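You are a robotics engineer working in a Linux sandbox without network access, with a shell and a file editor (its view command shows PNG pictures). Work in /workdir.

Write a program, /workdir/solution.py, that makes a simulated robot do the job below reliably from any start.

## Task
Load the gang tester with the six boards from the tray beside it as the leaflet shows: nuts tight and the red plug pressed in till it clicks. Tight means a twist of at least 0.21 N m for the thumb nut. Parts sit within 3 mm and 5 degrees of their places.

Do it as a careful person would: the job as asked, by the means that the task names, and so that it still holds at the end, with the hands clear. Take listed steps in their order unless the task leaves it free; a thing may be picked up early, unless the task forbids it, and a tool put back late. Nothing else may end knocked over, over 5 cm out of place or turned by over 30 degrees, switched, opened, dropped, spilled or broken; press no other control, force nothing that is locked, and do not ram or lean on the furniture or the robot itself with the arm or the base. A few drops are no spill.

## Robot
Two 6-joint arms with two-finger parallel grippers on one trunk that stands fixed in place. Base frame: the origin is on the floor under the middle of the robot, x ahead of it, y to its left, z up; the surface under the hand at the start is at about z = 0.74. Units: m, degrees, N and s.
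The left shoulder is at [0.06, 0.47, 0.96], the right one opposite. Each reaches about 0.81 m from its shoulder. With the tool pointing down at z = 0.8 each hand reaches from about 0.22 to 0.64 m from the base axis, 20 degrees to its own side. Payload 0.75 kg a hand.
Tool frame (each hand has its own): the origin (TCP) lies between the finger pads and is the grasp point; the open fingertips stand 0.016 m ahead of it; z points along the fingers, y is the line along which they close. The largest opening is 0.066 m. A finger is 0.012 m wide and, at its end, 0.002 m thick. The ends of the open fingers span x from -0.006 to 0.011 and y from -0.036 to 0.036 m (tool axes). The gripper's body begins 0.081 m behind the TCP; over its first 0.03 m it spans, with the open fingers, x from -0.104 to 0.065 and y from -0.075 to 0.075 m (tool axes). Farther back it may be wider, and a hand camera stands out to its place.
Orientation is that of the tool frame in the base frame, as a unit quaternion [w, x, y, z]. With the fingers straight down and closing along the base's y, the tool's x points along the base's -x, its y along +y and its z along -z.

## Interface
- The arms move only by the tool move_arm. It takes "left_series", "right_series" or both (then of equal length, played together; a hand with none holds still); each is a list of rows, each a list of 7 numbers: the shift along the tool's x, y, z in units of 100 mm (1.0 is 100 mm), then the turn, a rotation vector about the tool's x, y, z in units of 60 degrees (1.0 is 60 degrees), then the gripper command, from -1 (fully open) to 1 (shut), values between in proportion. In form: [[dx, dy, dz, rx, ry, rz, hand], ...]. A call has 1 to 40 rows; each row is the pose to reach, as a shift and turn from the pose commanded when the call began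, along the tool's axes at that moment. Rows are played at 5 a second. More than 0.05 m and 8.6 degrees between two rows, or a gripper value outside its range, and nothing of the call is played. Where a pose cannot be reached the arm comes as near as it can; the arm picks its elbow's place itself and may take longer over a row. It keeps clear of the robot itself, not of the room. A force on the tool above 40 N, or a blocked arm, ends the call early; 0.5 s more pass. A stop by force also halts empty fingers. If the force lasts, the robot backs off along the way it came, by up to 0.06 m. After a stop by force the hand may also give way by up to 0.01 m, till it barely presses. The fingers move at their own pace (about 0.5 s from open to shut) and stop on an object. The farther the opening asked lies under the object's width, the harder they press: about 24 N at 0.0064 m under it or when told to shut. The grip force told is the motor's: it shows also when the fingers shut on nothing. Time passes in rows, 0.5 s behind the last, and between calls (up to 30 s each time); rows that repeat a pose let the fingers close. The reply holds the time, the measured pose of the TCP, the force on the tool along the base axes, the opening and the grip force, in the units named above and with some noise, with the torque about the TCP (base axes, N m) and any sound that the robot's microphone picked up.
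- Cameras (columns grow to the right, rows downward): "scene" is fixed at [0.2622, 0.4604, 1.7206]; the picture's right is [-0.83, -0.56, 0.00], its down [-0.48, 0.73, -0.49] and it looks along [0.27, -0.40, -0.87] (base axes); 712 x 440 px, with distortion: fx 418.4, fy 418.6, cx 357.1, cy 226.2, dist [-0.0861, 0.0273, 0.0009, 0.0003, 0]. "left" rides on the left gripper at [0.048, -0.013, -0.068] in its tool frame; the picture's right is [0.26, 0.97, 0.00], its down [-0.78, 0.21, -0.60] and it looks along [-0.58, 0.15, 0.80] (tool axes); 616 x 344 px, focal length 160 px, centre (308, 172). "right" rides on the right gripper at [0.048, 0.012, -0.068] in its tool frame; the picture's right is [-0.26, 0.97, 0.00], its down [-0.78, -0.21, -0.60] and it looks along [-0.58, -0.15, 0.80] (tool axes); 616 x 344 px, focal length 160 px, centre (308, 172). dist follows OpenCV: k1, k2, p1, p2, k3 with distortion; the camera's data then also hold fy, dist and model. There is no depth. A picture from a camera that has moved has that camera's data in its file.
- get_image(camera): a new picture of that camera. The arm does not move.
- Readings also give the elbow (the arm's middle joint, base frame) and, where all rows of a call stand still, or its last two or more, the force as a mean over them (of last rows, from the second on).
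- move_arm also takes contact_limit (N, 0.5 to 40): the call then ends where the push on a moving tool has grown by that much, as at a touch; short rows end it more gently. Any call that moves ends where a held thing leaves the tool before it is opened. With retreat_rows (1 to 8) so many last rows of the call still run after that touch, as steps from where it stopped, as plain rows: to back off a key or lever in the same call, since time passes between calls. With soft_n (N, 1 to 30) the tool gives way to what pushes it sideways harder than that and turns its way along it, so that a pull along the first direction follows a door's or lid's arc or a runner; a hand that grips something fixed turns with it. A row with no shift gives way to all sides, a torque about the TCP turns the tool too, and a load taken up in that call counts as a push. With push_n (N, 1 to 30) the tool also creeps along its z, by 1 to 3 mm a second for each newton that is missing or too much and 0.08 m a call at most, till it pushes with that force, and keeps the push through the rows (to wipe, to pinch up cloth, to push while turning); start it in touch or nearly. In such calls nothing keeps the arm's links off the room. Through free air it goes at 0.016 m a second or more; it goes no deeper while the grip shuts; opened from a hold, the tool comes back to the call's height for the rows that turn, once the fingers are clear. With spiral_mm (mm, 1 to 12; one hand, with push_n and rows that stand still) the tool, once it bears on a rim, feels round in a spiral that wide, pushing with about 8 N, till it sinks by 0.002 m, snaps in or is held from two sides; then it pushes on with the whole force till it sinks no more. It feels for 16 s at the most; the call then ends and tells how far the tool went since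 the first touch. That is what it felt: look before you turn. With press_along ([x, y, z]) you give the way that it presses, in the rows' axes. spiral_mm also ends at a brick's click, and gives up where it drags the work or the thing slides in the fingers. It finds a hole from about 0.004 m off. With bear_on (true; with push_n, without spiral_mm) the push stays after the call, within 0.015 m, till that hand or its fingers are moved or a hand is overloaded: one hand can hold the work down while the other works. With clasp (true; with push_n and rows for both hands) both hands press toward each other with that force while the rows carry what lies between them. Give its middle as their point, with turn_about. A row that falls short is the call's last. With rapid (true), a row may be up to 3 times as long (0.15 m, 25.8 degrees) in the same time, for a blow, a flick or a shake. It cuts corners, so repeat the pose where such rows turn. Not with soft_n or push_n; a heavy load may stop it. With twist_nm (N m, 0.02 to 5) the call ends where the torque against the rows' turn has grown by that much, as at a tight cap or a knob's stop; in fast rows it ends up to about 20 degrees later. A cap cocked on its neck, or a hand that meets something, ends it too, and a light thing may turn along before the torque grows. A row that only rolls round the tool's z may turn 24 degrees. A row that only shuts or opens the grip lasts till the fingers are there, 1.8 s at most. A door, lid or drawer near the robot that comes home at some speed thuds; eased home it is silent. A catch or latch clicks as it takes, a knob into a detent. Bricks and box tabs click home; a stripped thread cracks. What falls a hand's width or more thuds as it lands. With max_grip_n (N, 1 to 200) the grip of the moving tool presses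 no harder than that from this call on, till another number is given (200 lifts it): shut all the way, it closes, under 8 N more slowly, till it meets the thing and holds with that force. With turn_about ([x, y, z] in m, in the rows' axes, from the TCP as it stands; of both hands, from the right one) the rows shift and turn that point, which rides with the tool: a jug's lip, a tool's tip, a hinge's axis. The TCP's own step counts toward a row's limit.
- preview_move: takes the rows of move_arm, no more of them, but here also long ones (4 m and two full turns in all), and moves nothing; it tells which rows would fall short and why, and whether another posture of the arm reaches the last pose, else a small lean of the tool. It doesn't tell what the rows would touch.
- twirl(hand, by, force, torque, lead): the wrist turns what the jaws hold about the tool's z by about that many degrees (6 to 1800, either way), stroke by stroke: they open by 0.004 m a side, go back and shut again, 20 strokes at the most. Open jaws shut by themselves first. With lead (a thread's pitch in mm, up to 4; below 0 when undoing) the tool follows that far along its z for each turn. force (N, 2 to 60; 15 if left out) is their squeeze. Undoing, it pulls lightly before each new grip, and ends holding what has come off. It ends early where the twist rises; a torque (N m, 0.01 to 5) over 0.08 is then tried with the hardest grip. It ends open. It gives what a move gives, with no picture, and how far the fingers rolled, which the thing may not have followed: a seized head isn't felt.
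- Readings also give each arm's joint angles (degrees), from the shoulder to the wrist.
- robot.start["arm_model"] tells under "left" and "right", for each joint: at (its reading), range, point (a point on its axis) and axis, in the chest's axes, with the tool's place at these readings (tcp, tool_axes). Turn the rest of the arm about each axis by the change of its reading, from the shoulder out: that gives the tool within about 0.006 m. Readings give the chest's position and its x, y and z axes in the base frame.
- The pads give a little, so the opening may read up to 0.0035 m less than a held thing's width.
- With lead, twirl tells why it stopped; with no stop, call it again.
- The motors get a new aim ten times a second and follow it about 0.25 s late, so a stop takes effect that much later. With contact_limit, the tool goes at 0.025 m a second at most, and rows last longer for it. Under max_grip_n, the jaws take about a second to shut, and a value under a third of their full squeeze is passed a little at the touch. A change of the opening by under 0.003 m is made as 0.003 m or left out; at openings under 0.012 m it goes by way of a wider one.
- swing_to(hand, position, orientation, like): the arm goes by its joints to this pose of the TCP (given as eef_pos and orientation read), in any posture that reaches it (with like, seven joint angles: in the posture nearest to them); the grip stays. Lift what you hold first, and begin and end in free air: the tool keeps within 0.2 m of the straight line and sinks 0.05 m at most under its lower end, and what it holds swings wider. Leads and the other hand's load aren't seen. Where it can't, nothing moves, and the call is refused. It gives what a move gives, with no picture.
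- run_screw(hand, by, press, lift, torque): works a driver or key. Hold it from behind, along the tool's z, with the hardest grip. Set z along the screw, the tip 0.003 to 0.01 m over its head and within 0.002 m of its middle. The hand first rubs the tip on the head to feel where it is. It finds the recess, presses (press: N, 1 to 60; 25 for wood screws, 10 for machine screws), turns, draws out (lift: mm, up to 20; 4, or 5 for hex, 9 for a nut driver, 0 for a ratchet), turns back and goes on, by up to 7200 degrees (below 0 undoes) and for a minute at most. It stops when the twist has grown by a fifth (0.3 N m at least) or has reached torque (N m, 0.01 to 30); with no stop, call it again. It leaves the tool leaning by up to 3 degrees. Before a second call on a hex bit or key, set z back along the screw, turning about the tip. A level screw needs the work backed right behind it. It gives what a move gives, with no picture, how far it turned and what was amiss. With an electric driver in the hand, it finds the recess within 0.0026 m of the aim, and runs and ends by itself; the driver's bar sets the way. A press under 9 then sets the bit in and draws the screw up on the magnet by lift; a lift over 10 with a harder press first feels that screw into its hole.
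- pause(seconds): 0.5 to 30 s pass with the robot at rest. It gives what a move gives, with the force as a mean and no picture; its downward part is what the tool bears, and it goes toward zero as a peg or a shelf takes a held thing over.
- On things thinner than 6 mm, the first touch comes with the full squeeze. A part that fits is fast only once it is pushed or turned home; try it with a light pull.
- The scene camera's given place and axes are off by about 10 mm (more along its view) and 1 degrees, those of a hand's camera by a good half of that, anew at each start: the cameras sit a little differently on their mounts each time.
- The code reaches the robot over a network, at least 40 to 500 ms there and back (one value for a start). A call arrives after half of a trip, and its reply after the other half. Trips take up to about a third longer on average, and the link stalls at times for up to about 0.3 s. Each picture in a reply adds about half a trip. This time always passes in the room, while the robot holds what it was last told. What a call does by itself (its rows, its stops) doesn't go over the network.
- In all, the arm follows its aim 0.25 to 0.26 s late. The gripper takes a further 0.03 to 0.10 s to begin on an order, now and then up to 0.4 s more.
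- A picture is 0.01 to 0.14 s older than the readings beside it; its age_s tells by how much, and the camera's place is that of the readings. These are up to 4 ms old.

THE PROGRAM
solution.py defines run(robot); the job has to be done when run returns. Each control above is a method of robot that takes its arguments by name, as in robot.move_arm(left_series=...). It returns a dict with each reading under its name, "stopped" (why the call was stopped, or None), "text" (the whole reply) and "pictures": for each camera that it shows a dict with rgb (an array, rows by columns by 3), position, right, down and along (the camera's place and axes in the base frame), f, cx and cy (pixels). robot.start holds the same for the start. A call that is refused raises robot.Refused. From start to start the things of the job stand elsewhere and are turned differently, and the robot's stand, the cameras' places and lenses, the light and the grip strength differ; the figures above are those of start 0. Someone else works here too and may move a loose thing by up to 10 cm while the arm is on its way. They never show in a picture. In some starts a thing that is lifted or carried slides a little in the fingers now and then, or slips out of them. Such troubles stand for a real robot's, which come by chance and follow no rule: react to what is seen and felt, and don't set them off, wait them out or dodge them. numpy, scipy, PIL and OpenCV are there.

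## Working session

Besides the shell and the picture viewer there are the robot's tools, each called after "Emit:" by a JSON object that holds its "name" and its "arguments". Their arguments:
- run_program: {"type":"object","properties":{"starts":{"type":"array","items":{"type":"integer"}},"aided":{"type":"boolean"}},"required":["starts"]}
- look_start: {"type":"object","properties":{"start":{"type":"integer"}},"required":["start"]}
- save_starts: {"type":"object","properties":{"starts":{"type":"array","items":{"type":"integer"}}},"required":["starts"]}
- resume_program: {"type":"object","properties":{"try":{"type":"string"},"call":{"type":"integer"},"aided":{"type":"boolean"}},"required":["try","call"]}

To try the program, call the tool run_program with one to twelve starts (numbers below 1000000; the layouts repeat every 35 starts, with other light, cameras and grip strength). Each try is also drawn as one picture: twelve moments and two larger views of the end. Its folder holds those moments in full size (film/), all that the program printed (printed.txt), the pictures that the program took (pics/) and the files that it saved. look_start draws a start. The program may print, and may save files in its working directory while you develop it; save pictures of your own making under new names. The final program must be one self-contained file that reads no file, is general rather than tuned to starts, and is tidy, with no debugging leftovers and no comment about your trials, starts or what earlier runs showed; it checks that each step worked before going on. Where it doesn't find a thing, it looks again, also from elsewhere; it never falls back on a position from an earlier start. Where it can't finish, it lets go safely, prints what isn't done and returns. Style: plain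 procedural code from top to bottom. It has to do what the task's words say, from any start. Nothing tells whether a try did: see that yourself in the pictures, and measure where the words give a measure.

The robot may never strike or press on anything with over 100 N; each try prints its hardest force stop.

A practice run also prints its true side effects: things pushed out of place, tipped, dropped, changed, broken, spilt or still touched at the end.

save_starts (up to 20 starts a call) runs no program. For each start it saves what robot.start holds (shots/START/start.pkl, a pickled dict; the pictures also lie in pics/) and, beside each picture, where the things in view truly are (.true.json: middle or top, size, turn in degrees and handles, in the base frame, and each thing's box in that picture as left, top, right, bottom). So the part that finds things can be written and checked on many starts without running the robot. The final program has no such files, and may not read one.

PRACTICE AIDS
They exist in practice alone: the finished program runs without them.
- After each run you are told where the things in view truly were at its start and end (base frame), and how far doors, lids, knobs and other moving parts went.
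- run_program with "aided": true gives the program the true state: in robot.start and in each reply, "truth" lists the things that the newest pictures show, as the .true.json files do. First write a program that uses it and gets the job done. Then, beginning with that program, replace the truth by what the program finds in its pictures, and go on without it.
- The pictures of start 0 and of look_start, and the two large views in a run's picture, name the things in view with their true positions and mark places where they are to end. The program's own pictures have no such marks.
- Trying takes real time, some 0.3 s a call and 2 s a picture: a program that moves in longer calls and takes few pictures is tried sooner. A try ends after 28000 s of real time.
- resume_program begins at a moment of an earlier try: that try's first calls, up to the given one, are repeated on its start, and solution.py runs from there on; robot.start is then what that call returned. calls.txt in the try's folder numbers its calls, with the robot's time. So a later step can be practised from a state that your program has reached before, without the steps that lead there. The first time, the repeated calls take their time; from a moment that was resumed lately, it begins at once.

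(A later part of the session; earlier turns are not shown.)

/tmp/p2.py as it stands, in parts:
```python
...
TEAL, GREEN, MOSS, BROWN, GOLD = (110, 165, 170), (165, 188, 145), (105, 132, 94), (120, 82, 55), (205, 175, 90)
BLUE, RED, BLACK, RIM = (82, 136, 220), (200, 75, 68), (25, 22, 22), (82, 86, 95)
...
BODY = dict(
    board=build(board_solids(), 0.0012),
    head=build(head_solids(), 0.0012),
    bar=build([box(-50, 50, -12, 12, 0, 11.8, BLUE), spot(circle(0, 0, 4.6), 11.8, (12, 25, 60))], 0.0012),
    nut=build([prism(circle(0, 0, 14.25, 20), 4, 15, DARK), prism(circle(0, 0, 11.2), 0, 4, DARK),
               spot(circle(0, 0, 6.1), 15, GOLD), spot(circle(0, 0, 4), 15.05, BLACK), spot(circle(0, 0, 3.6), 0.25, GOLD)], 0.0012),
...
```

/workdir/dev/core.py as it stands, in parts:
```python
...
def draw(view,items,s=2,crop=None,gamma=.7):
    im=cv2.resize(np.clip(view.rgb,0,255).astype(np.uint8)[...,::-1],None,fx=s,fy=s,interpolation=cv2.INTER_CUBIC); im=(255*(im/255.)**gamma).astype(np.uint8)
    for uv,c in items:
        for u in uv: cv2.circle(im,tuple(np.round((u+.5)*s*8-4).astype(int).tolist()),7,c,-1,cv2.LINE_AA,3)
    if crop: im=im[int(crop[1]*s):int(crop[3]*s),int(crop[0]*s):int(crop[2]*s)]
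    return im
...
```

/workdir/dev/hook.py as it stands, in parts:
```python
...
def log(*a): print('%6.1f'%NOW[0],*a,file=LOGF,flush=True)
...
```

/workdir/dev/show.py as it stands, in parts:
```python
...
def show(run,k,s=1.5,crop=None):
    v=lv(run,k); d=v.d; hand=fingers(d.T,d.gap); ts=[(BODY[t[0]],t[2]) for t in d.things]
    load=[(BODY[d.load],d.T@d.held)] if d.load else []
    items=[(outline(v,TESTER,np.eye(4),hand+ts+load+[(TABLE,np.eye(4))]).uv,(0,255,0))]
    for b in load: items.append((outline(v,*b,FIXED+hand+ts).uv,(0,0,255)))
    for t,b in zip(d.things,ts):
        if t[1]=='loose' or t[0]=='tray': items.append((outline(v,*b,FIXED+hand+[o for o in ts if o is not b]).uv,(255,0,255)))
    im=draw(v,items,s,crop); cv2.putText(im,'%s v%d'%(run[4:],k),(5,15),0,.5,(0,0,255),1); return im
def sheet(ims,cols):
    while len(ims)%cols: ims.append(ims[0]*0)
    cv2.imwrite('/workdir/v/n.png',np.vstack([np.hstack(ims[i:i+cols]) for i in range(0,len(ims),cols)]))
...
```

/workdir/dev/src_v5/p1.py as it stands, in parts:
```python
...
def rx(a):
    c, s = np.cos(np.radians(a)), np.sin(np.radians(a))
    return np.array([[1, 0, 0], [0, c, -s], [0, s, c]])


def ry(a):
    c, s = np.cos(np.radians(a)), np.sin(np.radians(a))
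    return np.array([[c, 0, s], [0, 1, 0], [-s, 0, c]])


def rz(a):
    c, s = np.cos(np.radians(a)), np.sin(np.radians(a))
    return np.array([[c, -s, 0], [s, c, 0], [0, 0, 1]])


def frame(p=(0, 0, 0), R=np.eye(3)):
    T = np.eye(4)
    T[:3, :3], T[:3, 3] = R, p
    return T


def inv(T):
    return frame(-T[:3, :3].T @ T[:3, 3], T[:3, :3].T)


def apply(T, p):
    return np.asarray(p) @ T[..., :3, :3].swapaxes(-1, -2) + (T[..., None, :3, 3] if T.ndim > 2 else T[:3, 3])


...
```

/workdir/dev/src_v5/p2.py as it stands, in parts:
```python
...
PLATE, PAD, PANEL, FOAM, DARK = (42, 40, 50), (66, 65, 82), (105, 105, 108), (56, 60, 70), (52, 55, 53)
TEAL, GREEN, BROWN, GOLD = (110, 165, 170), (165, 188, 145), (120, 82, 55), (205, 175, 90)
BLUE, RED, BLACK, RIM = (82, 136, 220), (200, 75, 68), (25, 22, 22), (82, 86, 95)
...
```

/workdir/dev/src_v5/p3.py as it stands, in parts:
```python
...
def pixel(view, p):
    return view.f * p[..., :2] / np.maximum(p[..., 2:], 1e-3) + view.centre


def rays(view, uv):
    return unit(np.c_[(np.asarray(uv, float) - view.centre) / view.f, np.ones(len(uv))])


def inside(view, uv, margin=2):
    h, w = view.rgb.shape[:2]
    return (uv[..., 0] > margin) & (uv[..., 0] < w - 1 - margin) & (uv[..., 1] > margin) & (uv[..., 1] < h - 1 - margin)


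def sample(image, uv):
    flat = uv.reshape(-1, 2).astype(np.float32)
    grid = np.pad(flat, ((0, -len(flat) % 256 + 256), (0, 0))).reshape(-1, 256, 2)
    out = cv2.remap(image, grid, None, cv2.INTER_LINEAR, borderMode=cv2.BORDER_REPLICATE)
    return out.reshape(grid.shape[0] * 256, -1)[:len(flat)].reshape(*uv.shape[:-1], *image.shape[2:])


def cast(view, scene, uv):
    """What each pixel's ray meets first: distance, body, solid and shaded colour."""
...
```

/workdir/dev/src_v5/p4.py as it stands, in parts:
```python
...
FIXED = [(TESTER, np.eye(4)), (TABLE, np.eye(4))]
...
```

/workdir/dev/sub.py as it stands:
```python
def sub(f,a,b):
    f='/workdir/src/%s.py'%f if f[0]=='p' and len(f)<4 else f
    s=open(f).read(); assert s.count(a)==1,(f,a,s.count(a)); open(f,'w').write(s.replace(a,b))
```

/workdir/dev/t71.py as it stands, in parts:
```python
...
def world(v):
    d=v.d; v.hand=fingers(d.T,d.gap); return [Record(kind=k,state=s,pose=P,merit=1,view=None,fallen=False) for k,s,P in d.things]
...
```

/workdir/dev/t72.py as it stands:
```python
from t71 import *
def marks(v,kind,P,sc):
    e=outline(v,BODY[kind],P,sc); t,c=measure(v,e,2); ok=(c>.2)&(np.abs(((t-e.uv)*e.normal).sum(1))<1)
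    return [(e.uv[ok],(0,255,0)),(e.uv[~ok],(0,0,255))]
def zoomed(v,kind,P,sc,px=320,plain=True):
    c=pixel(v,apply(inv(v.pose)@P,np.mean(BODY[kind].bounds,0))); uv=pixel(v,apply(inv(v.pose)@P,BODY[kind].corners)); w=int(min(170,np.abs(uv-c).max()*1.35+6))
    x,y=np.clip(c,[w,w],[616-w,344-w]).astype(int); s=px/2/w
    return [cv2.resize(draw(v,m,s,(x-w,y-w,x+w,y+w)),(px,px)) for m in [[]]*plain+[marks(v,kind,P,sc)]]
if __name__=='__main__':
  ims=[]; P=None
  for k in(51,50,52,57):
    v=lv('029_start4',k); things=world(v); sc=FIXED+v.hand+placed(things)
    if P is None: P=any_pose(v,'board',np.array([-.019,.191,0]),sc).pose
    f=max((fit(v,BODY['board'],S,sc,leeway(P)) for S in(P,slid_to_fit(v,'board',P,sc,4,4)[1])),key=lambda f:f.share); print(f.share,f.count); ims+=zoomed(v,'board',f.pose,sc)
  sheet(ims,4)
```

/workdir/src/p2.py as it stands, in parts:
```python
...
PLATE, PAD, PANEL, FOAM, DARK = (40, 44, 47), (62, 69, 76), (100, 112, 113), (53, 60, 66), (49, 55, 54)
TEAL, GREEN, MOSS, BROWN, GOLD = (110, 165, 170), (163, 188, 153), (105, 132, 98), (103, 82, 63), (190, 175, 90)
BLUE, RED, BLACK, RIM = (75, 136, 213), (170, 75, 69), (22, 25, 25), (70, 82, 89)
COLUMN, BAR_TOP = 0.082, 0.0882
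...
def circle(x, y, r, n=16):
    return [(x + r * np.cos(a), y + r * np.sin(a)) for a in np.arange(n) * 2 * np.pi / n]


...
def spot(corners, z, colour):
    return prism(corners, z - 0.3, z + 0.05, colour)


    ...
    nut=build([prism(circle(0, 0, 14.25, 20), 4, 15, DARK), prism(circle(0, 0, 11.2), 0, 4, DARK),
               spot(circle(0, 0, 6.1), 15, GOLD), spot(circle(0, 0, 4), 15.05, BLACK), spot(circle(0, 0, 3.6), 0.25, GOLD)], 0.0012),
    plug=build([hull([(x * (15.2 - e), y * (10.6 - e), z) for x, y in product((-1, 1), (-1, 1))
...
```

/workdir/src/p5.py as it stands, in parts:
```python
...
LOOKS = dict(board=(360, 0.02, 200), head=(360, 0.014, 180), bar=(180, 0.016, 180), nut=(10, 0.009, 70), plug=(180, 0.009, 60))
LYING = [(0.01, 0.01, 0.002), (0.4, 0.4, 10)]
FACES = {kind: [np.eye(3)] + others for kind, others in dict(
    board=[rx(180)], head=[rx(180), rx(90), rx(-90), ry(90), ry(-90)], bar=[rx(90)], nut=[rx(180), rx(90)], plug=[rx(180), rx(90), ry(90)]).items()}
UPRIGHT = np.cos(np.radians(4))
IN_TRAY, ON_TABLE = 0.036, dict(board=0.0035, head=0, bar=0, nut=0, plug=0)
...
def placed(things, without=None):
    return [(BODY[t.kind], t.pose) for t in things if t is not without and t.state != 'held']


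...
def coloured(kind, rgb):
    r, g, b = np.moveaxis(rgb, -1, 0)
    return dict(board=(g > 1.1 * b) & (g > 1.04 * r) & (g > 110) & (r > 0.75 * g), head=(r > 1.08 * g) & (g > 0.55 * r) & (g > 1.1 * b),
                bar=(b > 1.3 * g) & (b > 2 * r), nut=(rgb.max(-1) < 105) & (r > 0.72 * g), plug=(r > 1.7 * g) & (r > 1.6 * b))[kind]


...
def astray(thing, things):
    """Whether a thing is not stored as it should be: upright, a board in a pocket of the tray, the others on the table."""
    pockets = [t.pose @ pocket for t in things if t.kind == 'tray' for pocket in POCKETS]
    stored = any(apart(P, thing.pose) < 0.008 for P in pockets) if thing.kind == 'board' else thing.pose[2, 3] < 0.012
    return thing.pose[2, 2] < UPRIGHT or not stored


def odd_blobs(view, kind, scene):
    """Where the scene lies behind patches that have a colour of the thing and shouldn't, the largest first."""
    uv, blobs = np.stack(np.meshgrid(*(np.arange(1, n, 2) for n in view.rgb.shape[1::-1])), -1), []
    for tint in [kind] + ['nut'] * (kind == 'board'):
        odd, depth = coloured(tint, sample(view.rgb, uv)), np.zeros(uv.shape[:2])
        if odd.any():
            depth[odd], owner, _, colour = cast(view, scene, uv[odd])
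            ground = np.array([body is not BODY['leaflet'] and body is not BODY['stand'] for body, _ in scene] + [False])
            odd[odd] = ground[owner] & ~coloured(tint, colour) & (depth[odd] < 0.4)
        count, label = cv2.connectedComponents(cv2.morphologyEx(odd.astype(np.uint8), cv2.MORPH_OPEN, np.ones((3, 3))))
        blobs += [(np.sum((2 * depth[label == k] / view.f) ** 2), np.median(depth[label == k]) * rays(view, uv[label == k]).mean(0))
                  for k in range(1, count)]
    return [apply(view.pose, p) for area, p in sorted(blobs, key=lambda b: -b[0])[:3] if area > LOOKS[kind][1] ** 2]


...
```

```bash
cd /workdir/dev; python - <<'E'
from sub import *
sub('p2',"(103, 82, 63), (190, 175, 90)","(120, 82, 55), (205, 175, 90)")
sub('p2',"(75, 136, 213), (170, 75, 69), (22, 25, 25)","(82, 136, 220), (200, 75, 68), (22, 25, 25)")
sub('p2',"spot(circle(0, 0, 3.6), 0.25, GOLD)","spot(circle(0, 0, 4), 0.25, BLACK)")
sub('p5',"nut=(rgb.max(-1) < 105) & (r > 0.72 * g),","nut=(g < 105) & (r > 0.75 * g) & (r < 1.03 * g) & (b > 0.88 * g) & (b < 1.2 * g),")
s=open('/workdir/src/p5.py').read()
a=s.index('def odd_blobs(')
open('/workdir/src/p5.py','w').write(s[:a].rstrip()+'\n')
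open('/workdir/src/p5f.py','w').write('''

# ---------------------------------------------------------------- finding things that have fallen

FACES = {kind: [np.eye(3)] + others for kind, others in dict(
    board=[rx(180)], head=[rx(180), rx(90), rx(-90), ry(90), ry(-90)], bar=[rx(90)],
    nut=[rx(180), rx(90)], plug=[rx(180), rx(90), ry(90)]).items()}


def tints(kind):
    return [kind] + ['nut'] * (kind == 'board')


def surface(kind):
    """Points spread evenly over a thing, about its middle, with their outward normals, their areas and which of its tints they have."""
    body, step, parts = BODY[kind], LOOKS[kind][1] / 4.5, []
    grid = np.stack(np.meshgrid(*(np.arange(a - step / 2 + 1e-4, b + step, step) for a, b in zip(*body.bounds))), -1).reshape(-1, 3)
    for planes, colour in zip(body.planes, body.colour):
        for plane in np.unique(planes, axis=0):
            height = grid @ plane[:3] + plane[3]
            p = (grid - np.outer(height, plane[:3]))[np.abs(height) < step / 2]
            outside = (np.einsum('sfk,nk->nsf', body.planes[..., :3], p + 1e-5 * plane[:3]) + body.planes[..., 3]).max(2).min(1) > 0
            p = p[outside & ((p @ planes[:, :3].T + planes[:, 3]).max(1, initial=-1) < 1e-6)]
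            parts.append(np.c_[p, np.tile([*plane[:3], kind == 'board' and colour[1] < 100], (len(p), 1))])
    parts = np.vstack(parts).astype(np.float32)
    return Record(point=parts[:, :3] - np.mean(body.bounds, 0).astype(np.float32), normal=parts[:, 3:6], tint=parts[:, 6] > 0, area=step ** 2)


SURFACE = {kind: surface(kind) for kind in LOOKS}


def middle(kind):
    return frame(np.mean(BODY[kind].bounds, 0))


def compare(view, kind, scene):
    """Map a picture at half size, for each tint of a thing: 1 where it shows and the scene doesn't account for it,
    0 where the scene does, -1 where it doesn't show."""
    rgb = cv2.pyrDown(view.rgb)
    uv = 2 * np.indices(rgb.shape[1::-1]).T.reshape(-1, 2)
    depth, owner, _, colour = (a.reshape(*rgb.shape[:2], *a.shape[1:]) for a in cast(view, scene, uv))
    light = rgb.mean(2) / (colour.mean(2) + 1)
    unknown = np.array([body is BODY['leaflet'] or body is BODY['stand'] for body, _ in scene] + [True])[owner]
    maps = [np.where(coloured(tint, rgb), ~(unknown | coloured(tint, colour * light[..., None]) & (light > 0.5)), -1) for tint in tints(kind)]
    view.odd, view.depth = np.dstack([maps[0], maps[-1]]).astype(np.float32), depth.astype(np.float32)


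def odd_blobs(view, kind):
    """Where patches lie that may be a thing, the likeliest first."""
    odd, size = cv2.morphologyEx((view.odd.max(2) > 0).astype(np.uint8), cv2.MORPH_OPEN, np.ones((3, 3))), LOOKS[kind][1]
    count, label = cv2.connectedComponents(odd * (view.depth < 0.4))
    blobs = []
    for k in range(1, count):
        far = np.median(view.depth[label == k]) - 0.01
        p = apply(view.pose, far * rays(view, [2 * np.argwhere(label == k).mean(0)[::-1]])[0])
        blobs.append((np.sum(label == k) * (2 * far / view.f / size) ** 2, p))
    return [p for area, p in sorted(blobs, key=lambda b: abs(np.log(b[0] / 7))) if area > 1.2]


def cover(views, kind, poses):
    """For poses of a thing's middle: the area over which the pictures agree with it, less that over which they don't,
    and the whole area that would show."""
    skin, agreed, shown = SURFACE[kind], 0, 0
    for view in views:
        to_camera = (inv(view.pose) @ poses).astype(np.float32)
        p = apply(to_camera, skin.point)
        uv, far = pixel(view, p) / 2, np.sqrt(np.einsum('pnk,pnk->pn', p, p))
        facing = np.maximum(-np.einsum('pnk,pnk->pn', skin.normal @ to_camera[:, :3, :3].swapaxes(1, 2), p), 0)
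        weight = facing / far ** 3 * (far < sample(view.depth, uv) + 0.004) * inside(view, 2 * uv) * skin.area
        odd = sample(view.odd, uv)
        agreed, shown = agreed + (weight * np.where(skin.tint, odd[..., 1], odd[..., 0])).sum(1), shown + weight.sum(1)
    return agreed, shown


def jostle(views, kind, poses, stages):
    """Improve poses of a thing's middle by ever smaller random steps, keeping fewer of them each time."""
    for keep, shift, turn in stages:
        poses = poses[np.argsort(-cover(views, kind, poses)[0])[:keep]]
        for k, T in enumerate(poses):
            steps, near = np.random.normal(size=(60, 6)) * np.random.uniform(0.3, 1, (60, 1)), np.tile(np.eye(4), (61, 1, 1))
            near[1:, :3, :3], near[1:, :3, 3] = Rotation.from_rotvec(turn * steps[:, 3:], degrees=True).as_matrix(), shift * steps[:, :3]
            poses[k] = T @ near[cover(views, kind, T @ near)[0].argmax()]
    return poses


def any_pose(views, kind, p):
    """The likeliest poses of a thing near a point, some for each side that it may lie on."""
    grid = p + np.stack(np.meshgrid(*[np.arange(-0.045, 0.046, 0.003)] * 3), -1).reshape(-1, 3)
    glow = 1
    for view in views:
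        blur = LOOKS[kind][1] * view.f / 2 / np.linalg.norm(p - view.pose[:3, 3])
        soft = cv2.GaussianBlur(np.maximum(view.odd.max(2), 0), (0, 0), blur)
        glow = glow * (0.1 + sample(soft, pixel(view, apply(inv(view.pose), grid)) / 2))
    centre, poses = grid[np.argmax(glow * np.exp(-((grid - p) ** 2).sum(1) / 0.06 ** 2))], []
    for face in FACES[kind]:
        leans = np.random.normal(0, 18, (600, 2)) * np.random.uniform(0, 1.5, (600, 1))
        tries = np.array([frame(centre, rx(a) @ ry(b) @ rz(0.6 * k) @ face) for k, (a, b) in enumerate(leans)])
        poses += list(jostle(views, kind, tries, [(12, 0.007, 10), (12, 0.005, 8), (6, 0.003, 6), (4, 0.002, 4), (3, 0.001, 2), (3, 0.001, 2)]))
    return [T @ inv(middle(kind)) for T in poses]
''')
sub('p5',"""FACES = {kind: [np.eye(3)] + others for kind, others in dict(
    board=[rx(180)], head=[rx(180), rx(90), rx(-90), ry(90), ry(-90)], bar=[rx(90)], nut=[rx(180), rx(90)], plug=[rx(180), rx(90), ry(90)]).items()}
""","")
E
cat > t77.py <<'E'
from t72 import *
def prep(run,k,kind,near=None):
    v=lv(run,k); things=world(v)
    things=[t for t in things if not(t.kind==kind and t.state=='loose' and (astray(t,things) or near is not None and np.linalg.norm(t.pose[:2,3]-near[:2])<.04))]
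    v.sc=FIXED+v.hand+placed(things); compare(v,kind,v.sc); return v
def mapim(v):
    m=cv2.resize(v.odd,None,fx=2,fy=2,interpolation=0); im=draw(v,[],1)//2; im[m[...,0]>0]=(0,0,255); im[m[...,1]>0]=(0,255,255); im[(m.max(2)==0)]//=3; return im
if __name__=='__main__':
  print({k:len(s.point) for k,s in SURFACE.items()}); ims=[]
  for a in sys.argv[1:]:
    if '_' in a: run=a; continue
    if not a.isdigit(): kind=a; continue
    t0=time.time(); v=prep(run,int(a),kind); print(run,a,kind,[(p*1e3).round().tolist() for p in odd_blobs(v,kind)],'%.1f'%(time.time()-t0)); ims.append(mapim(v))
  sheet(ims,2)
E
python t77.py 031_start7 board 6 7 8 031_start8 nut 6 18 32
```

```text
{'board': 544, 'head': 808, 'bar': 602, 'nut': 620, 'plug': 1129}
031_start7 6 board [] 1.3
031_start7 7 board [[-7.0, 315.0, 41.0], [-30.0, 271.0, 32.0], [-16.0, 266.0, 32.0]] 1.1
031_start7 8 board [[-210.0, 288.0, 53.0], [-207.0, 420.0, 34.0], [-186.0, 306.0, 42.0], [-8.0, 315.0, 43.0]] 1.2
031_start8 6 nut [[-113.0, 210.0, 52.0]] 1.1
031_start8 18 nut [[27.0, -190.0, 8.0], [96.0, -181.0, 8.0], [-96.0, -181.0, 9.0]] 1.3
031_start8 32 nut [[89.0, 219.0, 28.0], [74.0, 218.0, 54.0], [89.0, 218.0, 55.0], [77.0, 218.0, 27.0], [-107.0, -4.0, 63.0]] 1.0
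```

View /workdir/v/n.png

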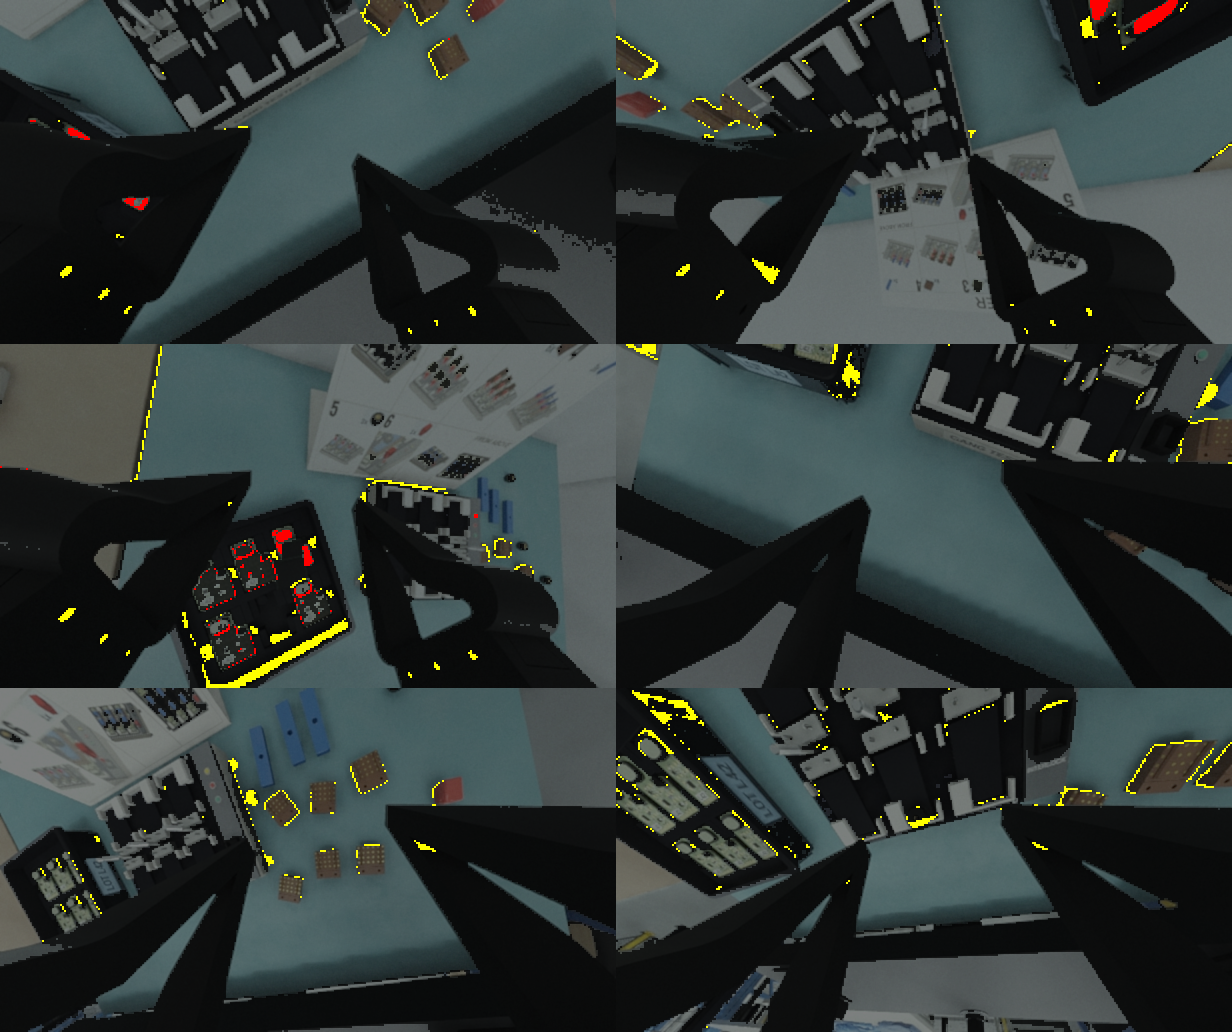

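```bash
cd /workdir; wc -l src/*.py; cat src/p1*.py src/p2*.py
```

```text
  110 src/p1.py
  173 src/p2.py
  133 src/p3.py
   93 src/p4.py
  149 src/p5.py
   99 src/p5f.py
  141 src/p6.py
  185 src/p7.py
  281 src/p8.py
   70 src/p8n.py
  109 src/p9.py
 1543 total
"""Loads the gang tester: boards, probe heads, clamp bars, thumb nuts and the interlock plug.

Things are found by fitting solid models to the edges in the hand cameras' pictures. Poses are 4 x 4
matrices in the tester's frame: origin on the table under the middle stud, axes as the robot's base.
"""
from contextlib import suppress
from itertools import product
from types import SimpleNamespace as Record

import cv2
import numpy as np
from scipy.spatial import ConvexHull
from scipy.spatial.transform import Rotation


# ---------------------------------------------------------------- geometry

def rx(a):
    c, s = np.cos(np.radians(a)), np.sin(np.radians(a))
    return np.array([[1, 0, 0], [0, c, -s], [0, s, c]])


def ry(a):
    c, s = np.cos(np.radians(a)), np.sin(np.radians(a))
    return np.array([[c, 0, s], [0, 1, 0], [-s, 0, c]])


def rz(a):
    c, s = np.cos(np.radians(a)), np.sin(np.radians(a))
    return np.array([[c, -s, 0], [s, c, 0], [0, 0, 1]])


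def frame(p=(0, 0, 0), R=np.eye(3)):
    T = np.eye(4)
    T[:3, :3], T[:3, 3] = R, p
    return T


def inv(T):
    return frame(-T[:3, :3].T @ T[:3, 3], T[:3, :3].T)


def apply(T, p):
    return np.asarray(p) @ T[..., :3, :3].swapaxes(-1, -2) + (T[..., None, :3, 3] if T.ndim > 2 else T[:3, 3])


def nudge(x):
    """The pose for a shift (m) and a rotation vector (degrees)."""
    return frame(x[:3], Rotation.from_rotvec(x[3:], degrees=True).as_matrix())


def between(A, B):
    """The shift and rotation vector that lead from A to B, in A's axes."""
    D = inv(A) @ B
    return np.r_[D[:3, 3], Rotation.from_matrix(D[:3, :3]).as_rotvec(degrees=True)]


def raised(T, height):
    return frame([0, 0, height]) @ T


def heading(T):
    return np.degrees(np.arctan2(T[1, 0], T[0, 0]))


def unit(v):
    return v / (np.linalg.norm(v, axis=-1, keepdims=True) + 1e-12)


def tool_pose(p, yaw=0, pitch=0, roll=0):
    """A hand at p that points down, leaning its fingers by pitch toward the direction yaw."""
    return frame(p, rz(yaw) @ ry(180 - pitch) @ rz(roll))


# ---------------------------------------------------------------- the arms' kinematics, in the base frame

UPPER, FOREARM, HAND, BEND = 0.30594, 0.3, 0.1997, 11.31


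def shoulder(side):
    return np.array([0.06, -0.47 * side, 0.96])


def forward(side, q):
    A = rz(side * q[0])
    B = A @ ry(q[1] + q[2])
    R = B @ rz(side * q[3]) @ ry(q[4]) @ rz(side * q[5])
    return frame(shoulder(side) + UPPER * (A @ ry(q[1] + BEND))[:, 2] + FOREARM * B[:, 2] + HAND * R[:, 2], R)


def inverse(side, T):
    """Joint angles for a tool pose, elbow up. Out of reach, the elbow comes out straight."""
    w = T[:3, 3] - HAND * T[:3, 2] - shoulder(side)
    bend = np.arccos(np.clip((w @ w - UPPER ** 2 - FOREARM ** 2) / (2 * UPPER * FOREARM), -1, 1))
    rise = np.arctan2(np.hypot(w[0], w[1]), w[2]) - np.arctan2(FOREARM * np.sin(bend), UPPER + FOREARM * np.cos(bend))
    waist = np.arctan2(w[1], w[0])
    M = (rz(np.degrees(waist)) @ ry(np.degrees(rise + bend))).T @ T[:3, :3]
    q = [side * waist, rise, bend, side * np.arctan2(M[1, 2], M[0, 2]), np.arccos(np.clip(M[2, 2], -1, 1)),
         side * np.arctan2(M[2, 1], -M[2, 0])]
    return np.degrees(q) + [0, -BEND, BEND, 0, 0, 0]


def levers(side, q):
    """How far the upper arm, the forearm and the hand stick out, and the hand's pull on the wrist's first two joints."""
    A = rz(side * q[0])
    B = A @ ry(q[1] + q[2])
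    C = B @ rz(side * q[3])
    hand = (C @ ry(q[4]))[:, 2]
    return np.array([np.sin(np.radians(q[1] + BEND)), B[:, 2] @ A[:, 0], hand @ A[:, 0],
                     side * (hand[0] * B[1, 2] - hand[1] * B[0, 2]), hand[0] * C[1, 1] - hand[1] * C[0, 1]])


# ---------------------------------------------------------------- solid models, given in mm

WHITE, GREY, STEEL, CASE = (206, 228, 224), (160, 178, 172), (148, 170, 168), (160, 180, 170)
PLATE, PAD, PANEL, FOAM, DARK = (40, 44, 47), (62, 69, 76), (100, 112, 113), (53, 60, 66), (49, 55, 54)
TEAL, GREEN, MOSS, BROWN, GOLD = (110, 165, 170), (163, 188, 153), (105, 132, 98), (120, 82, 55), (205, 175, 90)
BLUE, RED, BLACK, RIM = (82, 136, 220), (200, 75, 68), (22, 25, 25), (70, 82, 89)
COLUMN, BAR_TOP = 0.082, 0.0882


def hull(points, colour, edges=True):
    return np.array(points, float) / 1000, np.array(colour, float), edges


def box(x0, x1, y0, y1, z0, z1, colour, edges=True):
    return hull(list(product((x0, x1), (y0, y1), (z0, z1))), colour, edges)


def prism(corners, z0, z1, colour, edges=True):
    return hull([(x, y, z) for x, y in corners for z in (z0, z1)], colour, edges)


def circle(x, y, r, n=16):
    return [(x + r * np.cos(a), y + r * np.sin(a)) for a in np.arange(n) * 2 * np.pi / n]


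def rounded(x, y, a, b, r):
    return [(x + s * (a - r + r * np.cos(u)), y + t * (b - r + r * np.sin(u)))
            for u in np.linspace(0, np.pi / 2, 5) for s, t in product((-1, 1), (-1, 1))]


def spot(corners, z, colour):
    return prism(corners, z - 0.3, z + 0.05, colour)


def moved(solids, T):
    return [(apply(T, p), colour, edges) for p, colour, edges in solids]


def build(solids, step):
    """A body of convex solids: their planes, and samples along the edges that show in pictures."""
    planes, samples = [], []
    for s, (p, _, edges) in enumerate(solids):
        h = ConvexHull(p)
        n = h.equations[:, :3]
        face = (n @ n.T > 0.9995).argmax(1)
        planes.append(h.equations[np.unique(face)])
        for i, k in product(range(len(n)), range(3)):
            j = h.neighbors[i, k]
            if i < j and face[i] != face[j]:
                a, b = p[np.delete(h.simplices[i], k)]
                count = max(1, round(np.linalg.norm(b - a) / step))
                samples += [(s, edges, *(a + (b - a) * (m + 0.5) / count), *(b - a), *n[i], *n[j]) for m in range(count)]
    samples, most = np.array(samples), max(map(len, planes))
    shown = samples[samples[:, 1] > 0]
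    centre = np.array([(p.min(0) + p.max(0)) / 2 for p, _, _ in solids])
    corners = np.vstack([p for p, _, _ in solids])
    return Record(planes=np.array([np.pad(q, ((0, most - len(q)), (0, 0)), 'edge') for q in planes]), centre=centre,
                  radius=np.array([np.linalg.norm(s[0] - c, axis=1).max() for s, c in zip(solids, centre)]),
                  colour=np.array([s[1] for s in solids]), corners=corners, size=np.linalg.norm(corners, axis=1).max(),
                  bounds=(corners.min(0), corners.max(0)),
                  skin=np.vstack([corners, samples[::int(0.003 / step) + 1, 2:5]]), solid=shown[:, 0].astype(int),
                  point=shown[:, 2:5], tangent=unit(shown[:, 5:8]), n1=shown[:, 8:11], n2=shown[:, 11:14])


def tester_solids():
    nest = [box(5.9, 23.1, -23.9, 23.9, 46, 55.5, GREY), box(27.2, 104.9, -21.9, 21.9, 46, 51.8, PAD),
            box(23.2, 40.2, 28.7, 33.9, 46, 55.3, WHITE), box(23.2, 40.2, -33.9, -28.7, 46, 55.3, WHITE),
            box(108.8, 114, -33.9, 33.9, 46, 55.3, WHITE), box(90, 114, 28.7, 33.9, 46, 55.3, WHITE),
            box(76.8, 114, -33.9, -11.7, 46, 55.3, WHITE)]
    nest += [prism(circle(14.6, y, 1.8, 6), 55, 67.5, STEEL, False) for y in (-13, 13)]
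    solids = [box(-123.6, 123.6, -128.4, 125.5, 38.3, 46, PLATE), box(-123.6, 123.6, -169.6, -128.4, 38.3, 45.6, PANEL),
              box(-123.6, 123.6, -169.6, 125.5, 0, 38.3, CASE, False)]
    for y in (COLUMN, 0, -COLUMN):
        solids += moved(nest, frame([0, y, 0])) + moved(nest, frame([0, y, 0], rz(180)))
        solids += moved([prism(circle(0, 0, 3.6, 8), 46, 78, PANEL, False), prism(circle(0, 0, 4.1, 12), 78, 102.5, STEEL)],
                        frame([0, y, 0]))
    solids += [box(-76.8, -42.8, y, y + 2.3, 45, 55.9, BLACK) for y in (-160.9, -139)]
    solids += [box(-76, -43, -160, -137, 45, 46, BLACK, False)]
    return solids + [box(x, x + 2.3, -160.9, -136.7, 45, 55.9, BLACK) for x in (-76.8, -45.1)]


def board_solids():
    wide = [(-42, -25), (-39, -28), (10.1, -28), (10.1, 28), (-39, 28), (-42, 25)]
    narrow = [(10.1, -11), (39, -11), (42, -8), (42, 25), (39, 28), (10.1, 28)]
    return [prism(wide, -0.3, 1.6, GREEN), prism(wide, -0.35, -0.2, MOSS, False), box(-39.7, 9, -26.9, 26.9, -3, -0.3, DARK),
            prism(narrow, -0.3, 1.6, GREEN), prism(narrow, -0.35, -0.2, MOSS, False), box(13, 39.7, -8.7, 26.9, -3, -0.3, DARK),
            prism(rounded(26.9, 8.5, 12.2, 17.5, 10.6), 1.6, 6.3, DARK), spot(rounded(26.9, 8.5, 8.1, 13.4, 7.6), 6.3, (170, 190, 160)),
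            box(-1.7, 10.4, -27.2, -13.3, 1.6, 6.6, DARK), box(-19.9, -12, 8, 16, 1.6, 2, DARK),
            box(-29.2, -24.8, -11, -5, 1.6, 2, DARK), box(0.2, 3.9, 16.6, 21.5, 1.6, 2, DARK)]


def head_solids():
    solids = [box(-25, -11.6, -21.9, 21.9, 0.3, 18.7, BROWN), box(-11.6, 25, -21.9, 21.9, 3.2, 18.7, BROWN)]
    for s in (-1, 1):
        solids.append(hull([(x, s * y, z) for x in (-7.7, 23.6) for y, z in ((12.7, 18), (16.5, 18), (14.2, 23), (16.5, 23))], BROWN))
        solids.append(prism(circle(-18.4, s * 13, 2.2, 12), 0.25, 18.75, BLACK))
        solids += [spot(circle(-2.8 + 8.5 * i, s * y, 1.5, 8), 18.7, GOLD) for i in range(4) for y in (3.9, 19.5)]
        solids += [spot(circle(-2.8 + 8.5 * i, s * y, 1.1, 6), 3.3, GOLD) for i in range(4) for y in (3.9, 11.7, 19.5)]
    return solids


def tray_solids():
    solids = [box(-129.5, 129.5, y, y + 10, 0, 62, RIM) for y in (-135, 125)] + [box(-66, 65, -125, 125, 0, 22, FOAM, False)]
    solids += [box(x, x + 10, -135, 135, 0, 62, RIM) for x in (-129.5, 119.5)]
    for x0, x1 in ((-120, -66), (-39, 39), (65, 120)):
        solids.append(box(x0, x1, -125, 125, 0, 32, FOAM, False))
        solids += [box(x0, x1, y0, y1, 30, 39, FOAM, False) for y0, y1 in ((-125, -105), (-43, -31), (31, 43), (105, 125))]
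    return solids


def finger_solids(s):
    def cut(x, z, thickness):
        return [(x, s * 0.1 * (16 - z), z), (x, s * (0.1 * (16 - z) + thickness), z)]
    return [hull(cut(-0.44, 16, 1.9) + cut(9.44, 16, 1.9) + cut(20.2, -38, 20.4) + cut(-19.7, -38, 20.4), DARK),
            hull(cut(21, -37, 21) + cut(-20, -37, 21) + cut(-26.5, -57, 24) + cut(30.5, -48, 24) + cut(31.5, -60, 24)
                 + cut(-20.5, -85, 24) + cut(19.5, -85, 24), DARK, False),
            hull(cut(13, -10, 12.5) + cut(-9, -10, 12.5) + cut(19, -37, 25) + cut(-19, -37, 25) + cut(-20, -70, 29) + cut(20, -70, 29),
                 DARK, False)]


TESTER = build(tester_solids(), 0.0025)
TABLE = build([box(-340, 330, -700, 700, -20, 0, TEAL, False)], 1)
FINGERS = {s: build(finger_solids(s), 0.001) for s in (-1, 1)}
PALM = build([box(-36, 32, -76, 76, -112, -78, DARK), box(-34, 34, -34, 34, -235, -112, DARK),
              hull([(x, y, z) for x, z in ((30, -84), (48, -70), (61, -74), (68, -87), (55, -97)) for y in (-24, 24)], DARK),
              hull([(x, y, z) for x, z in ((-36, -116), (-97, -95), (-112, -126), (-76, -149)) for y in (-25, 25)], DARK)], 0.008)
BODY = dict(
    board=build(board_solids(), 0.0012),
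    head=build(head_solids(), 0.0012),
    bar=build([box(-50, 50, -12, 12, 0, 11.8, BLUE), spot(circle(0, 0, 4.6), 11.8, (12, 25, 60))], 0.0012),
    nut=build([prism(circle(0, 0, 14.25, 20), 4, 15, DARK), prism(circle(0, 0, 11.2), 0, 4, DARK),
               spot(circle(0, 0, 6.1), 15, GOLD), spot(circle(0, 0, 4), 15.05, BLACK), spot(circle(0, 0, 4), 0.25, BLACK)], 0.0012),
    plug=build([hull([(x * (15.2 - e), y * (10.6 - e), z) for x, y in product((-1, 1), (-1, 1))
                      for z, e in ((12.7, 0), (32, 0), (34.1, 1.8))], RED), box(-13.8, 13.8, -9, 9, 0, 12.7, RED)], 0.0012),
    tray=build(tray_solids(), 0.004),
    leaflet=build([hull([(x, y, z) for x, z in ((0, 0), (160, 0), (153, 266)) for y in (-215, 215)], WHITE)], 0.004),
    stand=build([box(-300, 205, -650, 650, 700, 840, DARK, False)], 1))
POCKETS = [frame([x, y, 0]) for x in (-0.052, 0.052) for y in (-0.0737, 0, 0.0737)]


def fingers(T, gap):
    return [(FINGERS[s], T @ frame([0, s * gap / 2, 0])) for s in (-1, 1)]


def beyond(body, p):
    """How far points in a body's frame lie outside the box round it."""
    return np.maximum(body.bounds[0] - p, p - body.bounds[1]).max(1)


def depth_in(p, body, limit):
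    """How near any of the points in its frame comes to a body, at most limit; below zero inside it."""
    p = p[beyond(body, p) < limit]
    if not len(p):
        return limit
    i, s = np.nonzero((p * p).sum(1)[:, None] - 2 * p @ body.centre.T + (body.centre ** 2).sum(1) < (body.radius + limit) ** 2)
    return (np.einsum('nfk,nk->nf', body.planes[s, :, :3], p[i]) + body.planes[s, :, 3]).max(1).min(initial=limit)


def clearance(movers, scene, limit):
    """The least distance between two lists of placed bodies, at most limit."""
    for a, A in movers:
        points = apply(A, a.skin)
        low, high = points.min(0), points.max(0)
        gaps = [np.maximum(low - B[:3, 3], B[:3, 3] - high).max() - b.size for b, B in scene]
        for b, B in (pair for pair, gap in zip(scene, gaps) if gap < limit):
            p = (points - B[:3, 3]) @ B[:3, :3]
            if beyond(b, p).min() < limit + 0.004:
                limit = min(depth_in(p, b, limit), depth_in(apply(inv(A) @ B, b.skin), a, limit))
            if limit < 0:
                return limit
    return limit
```

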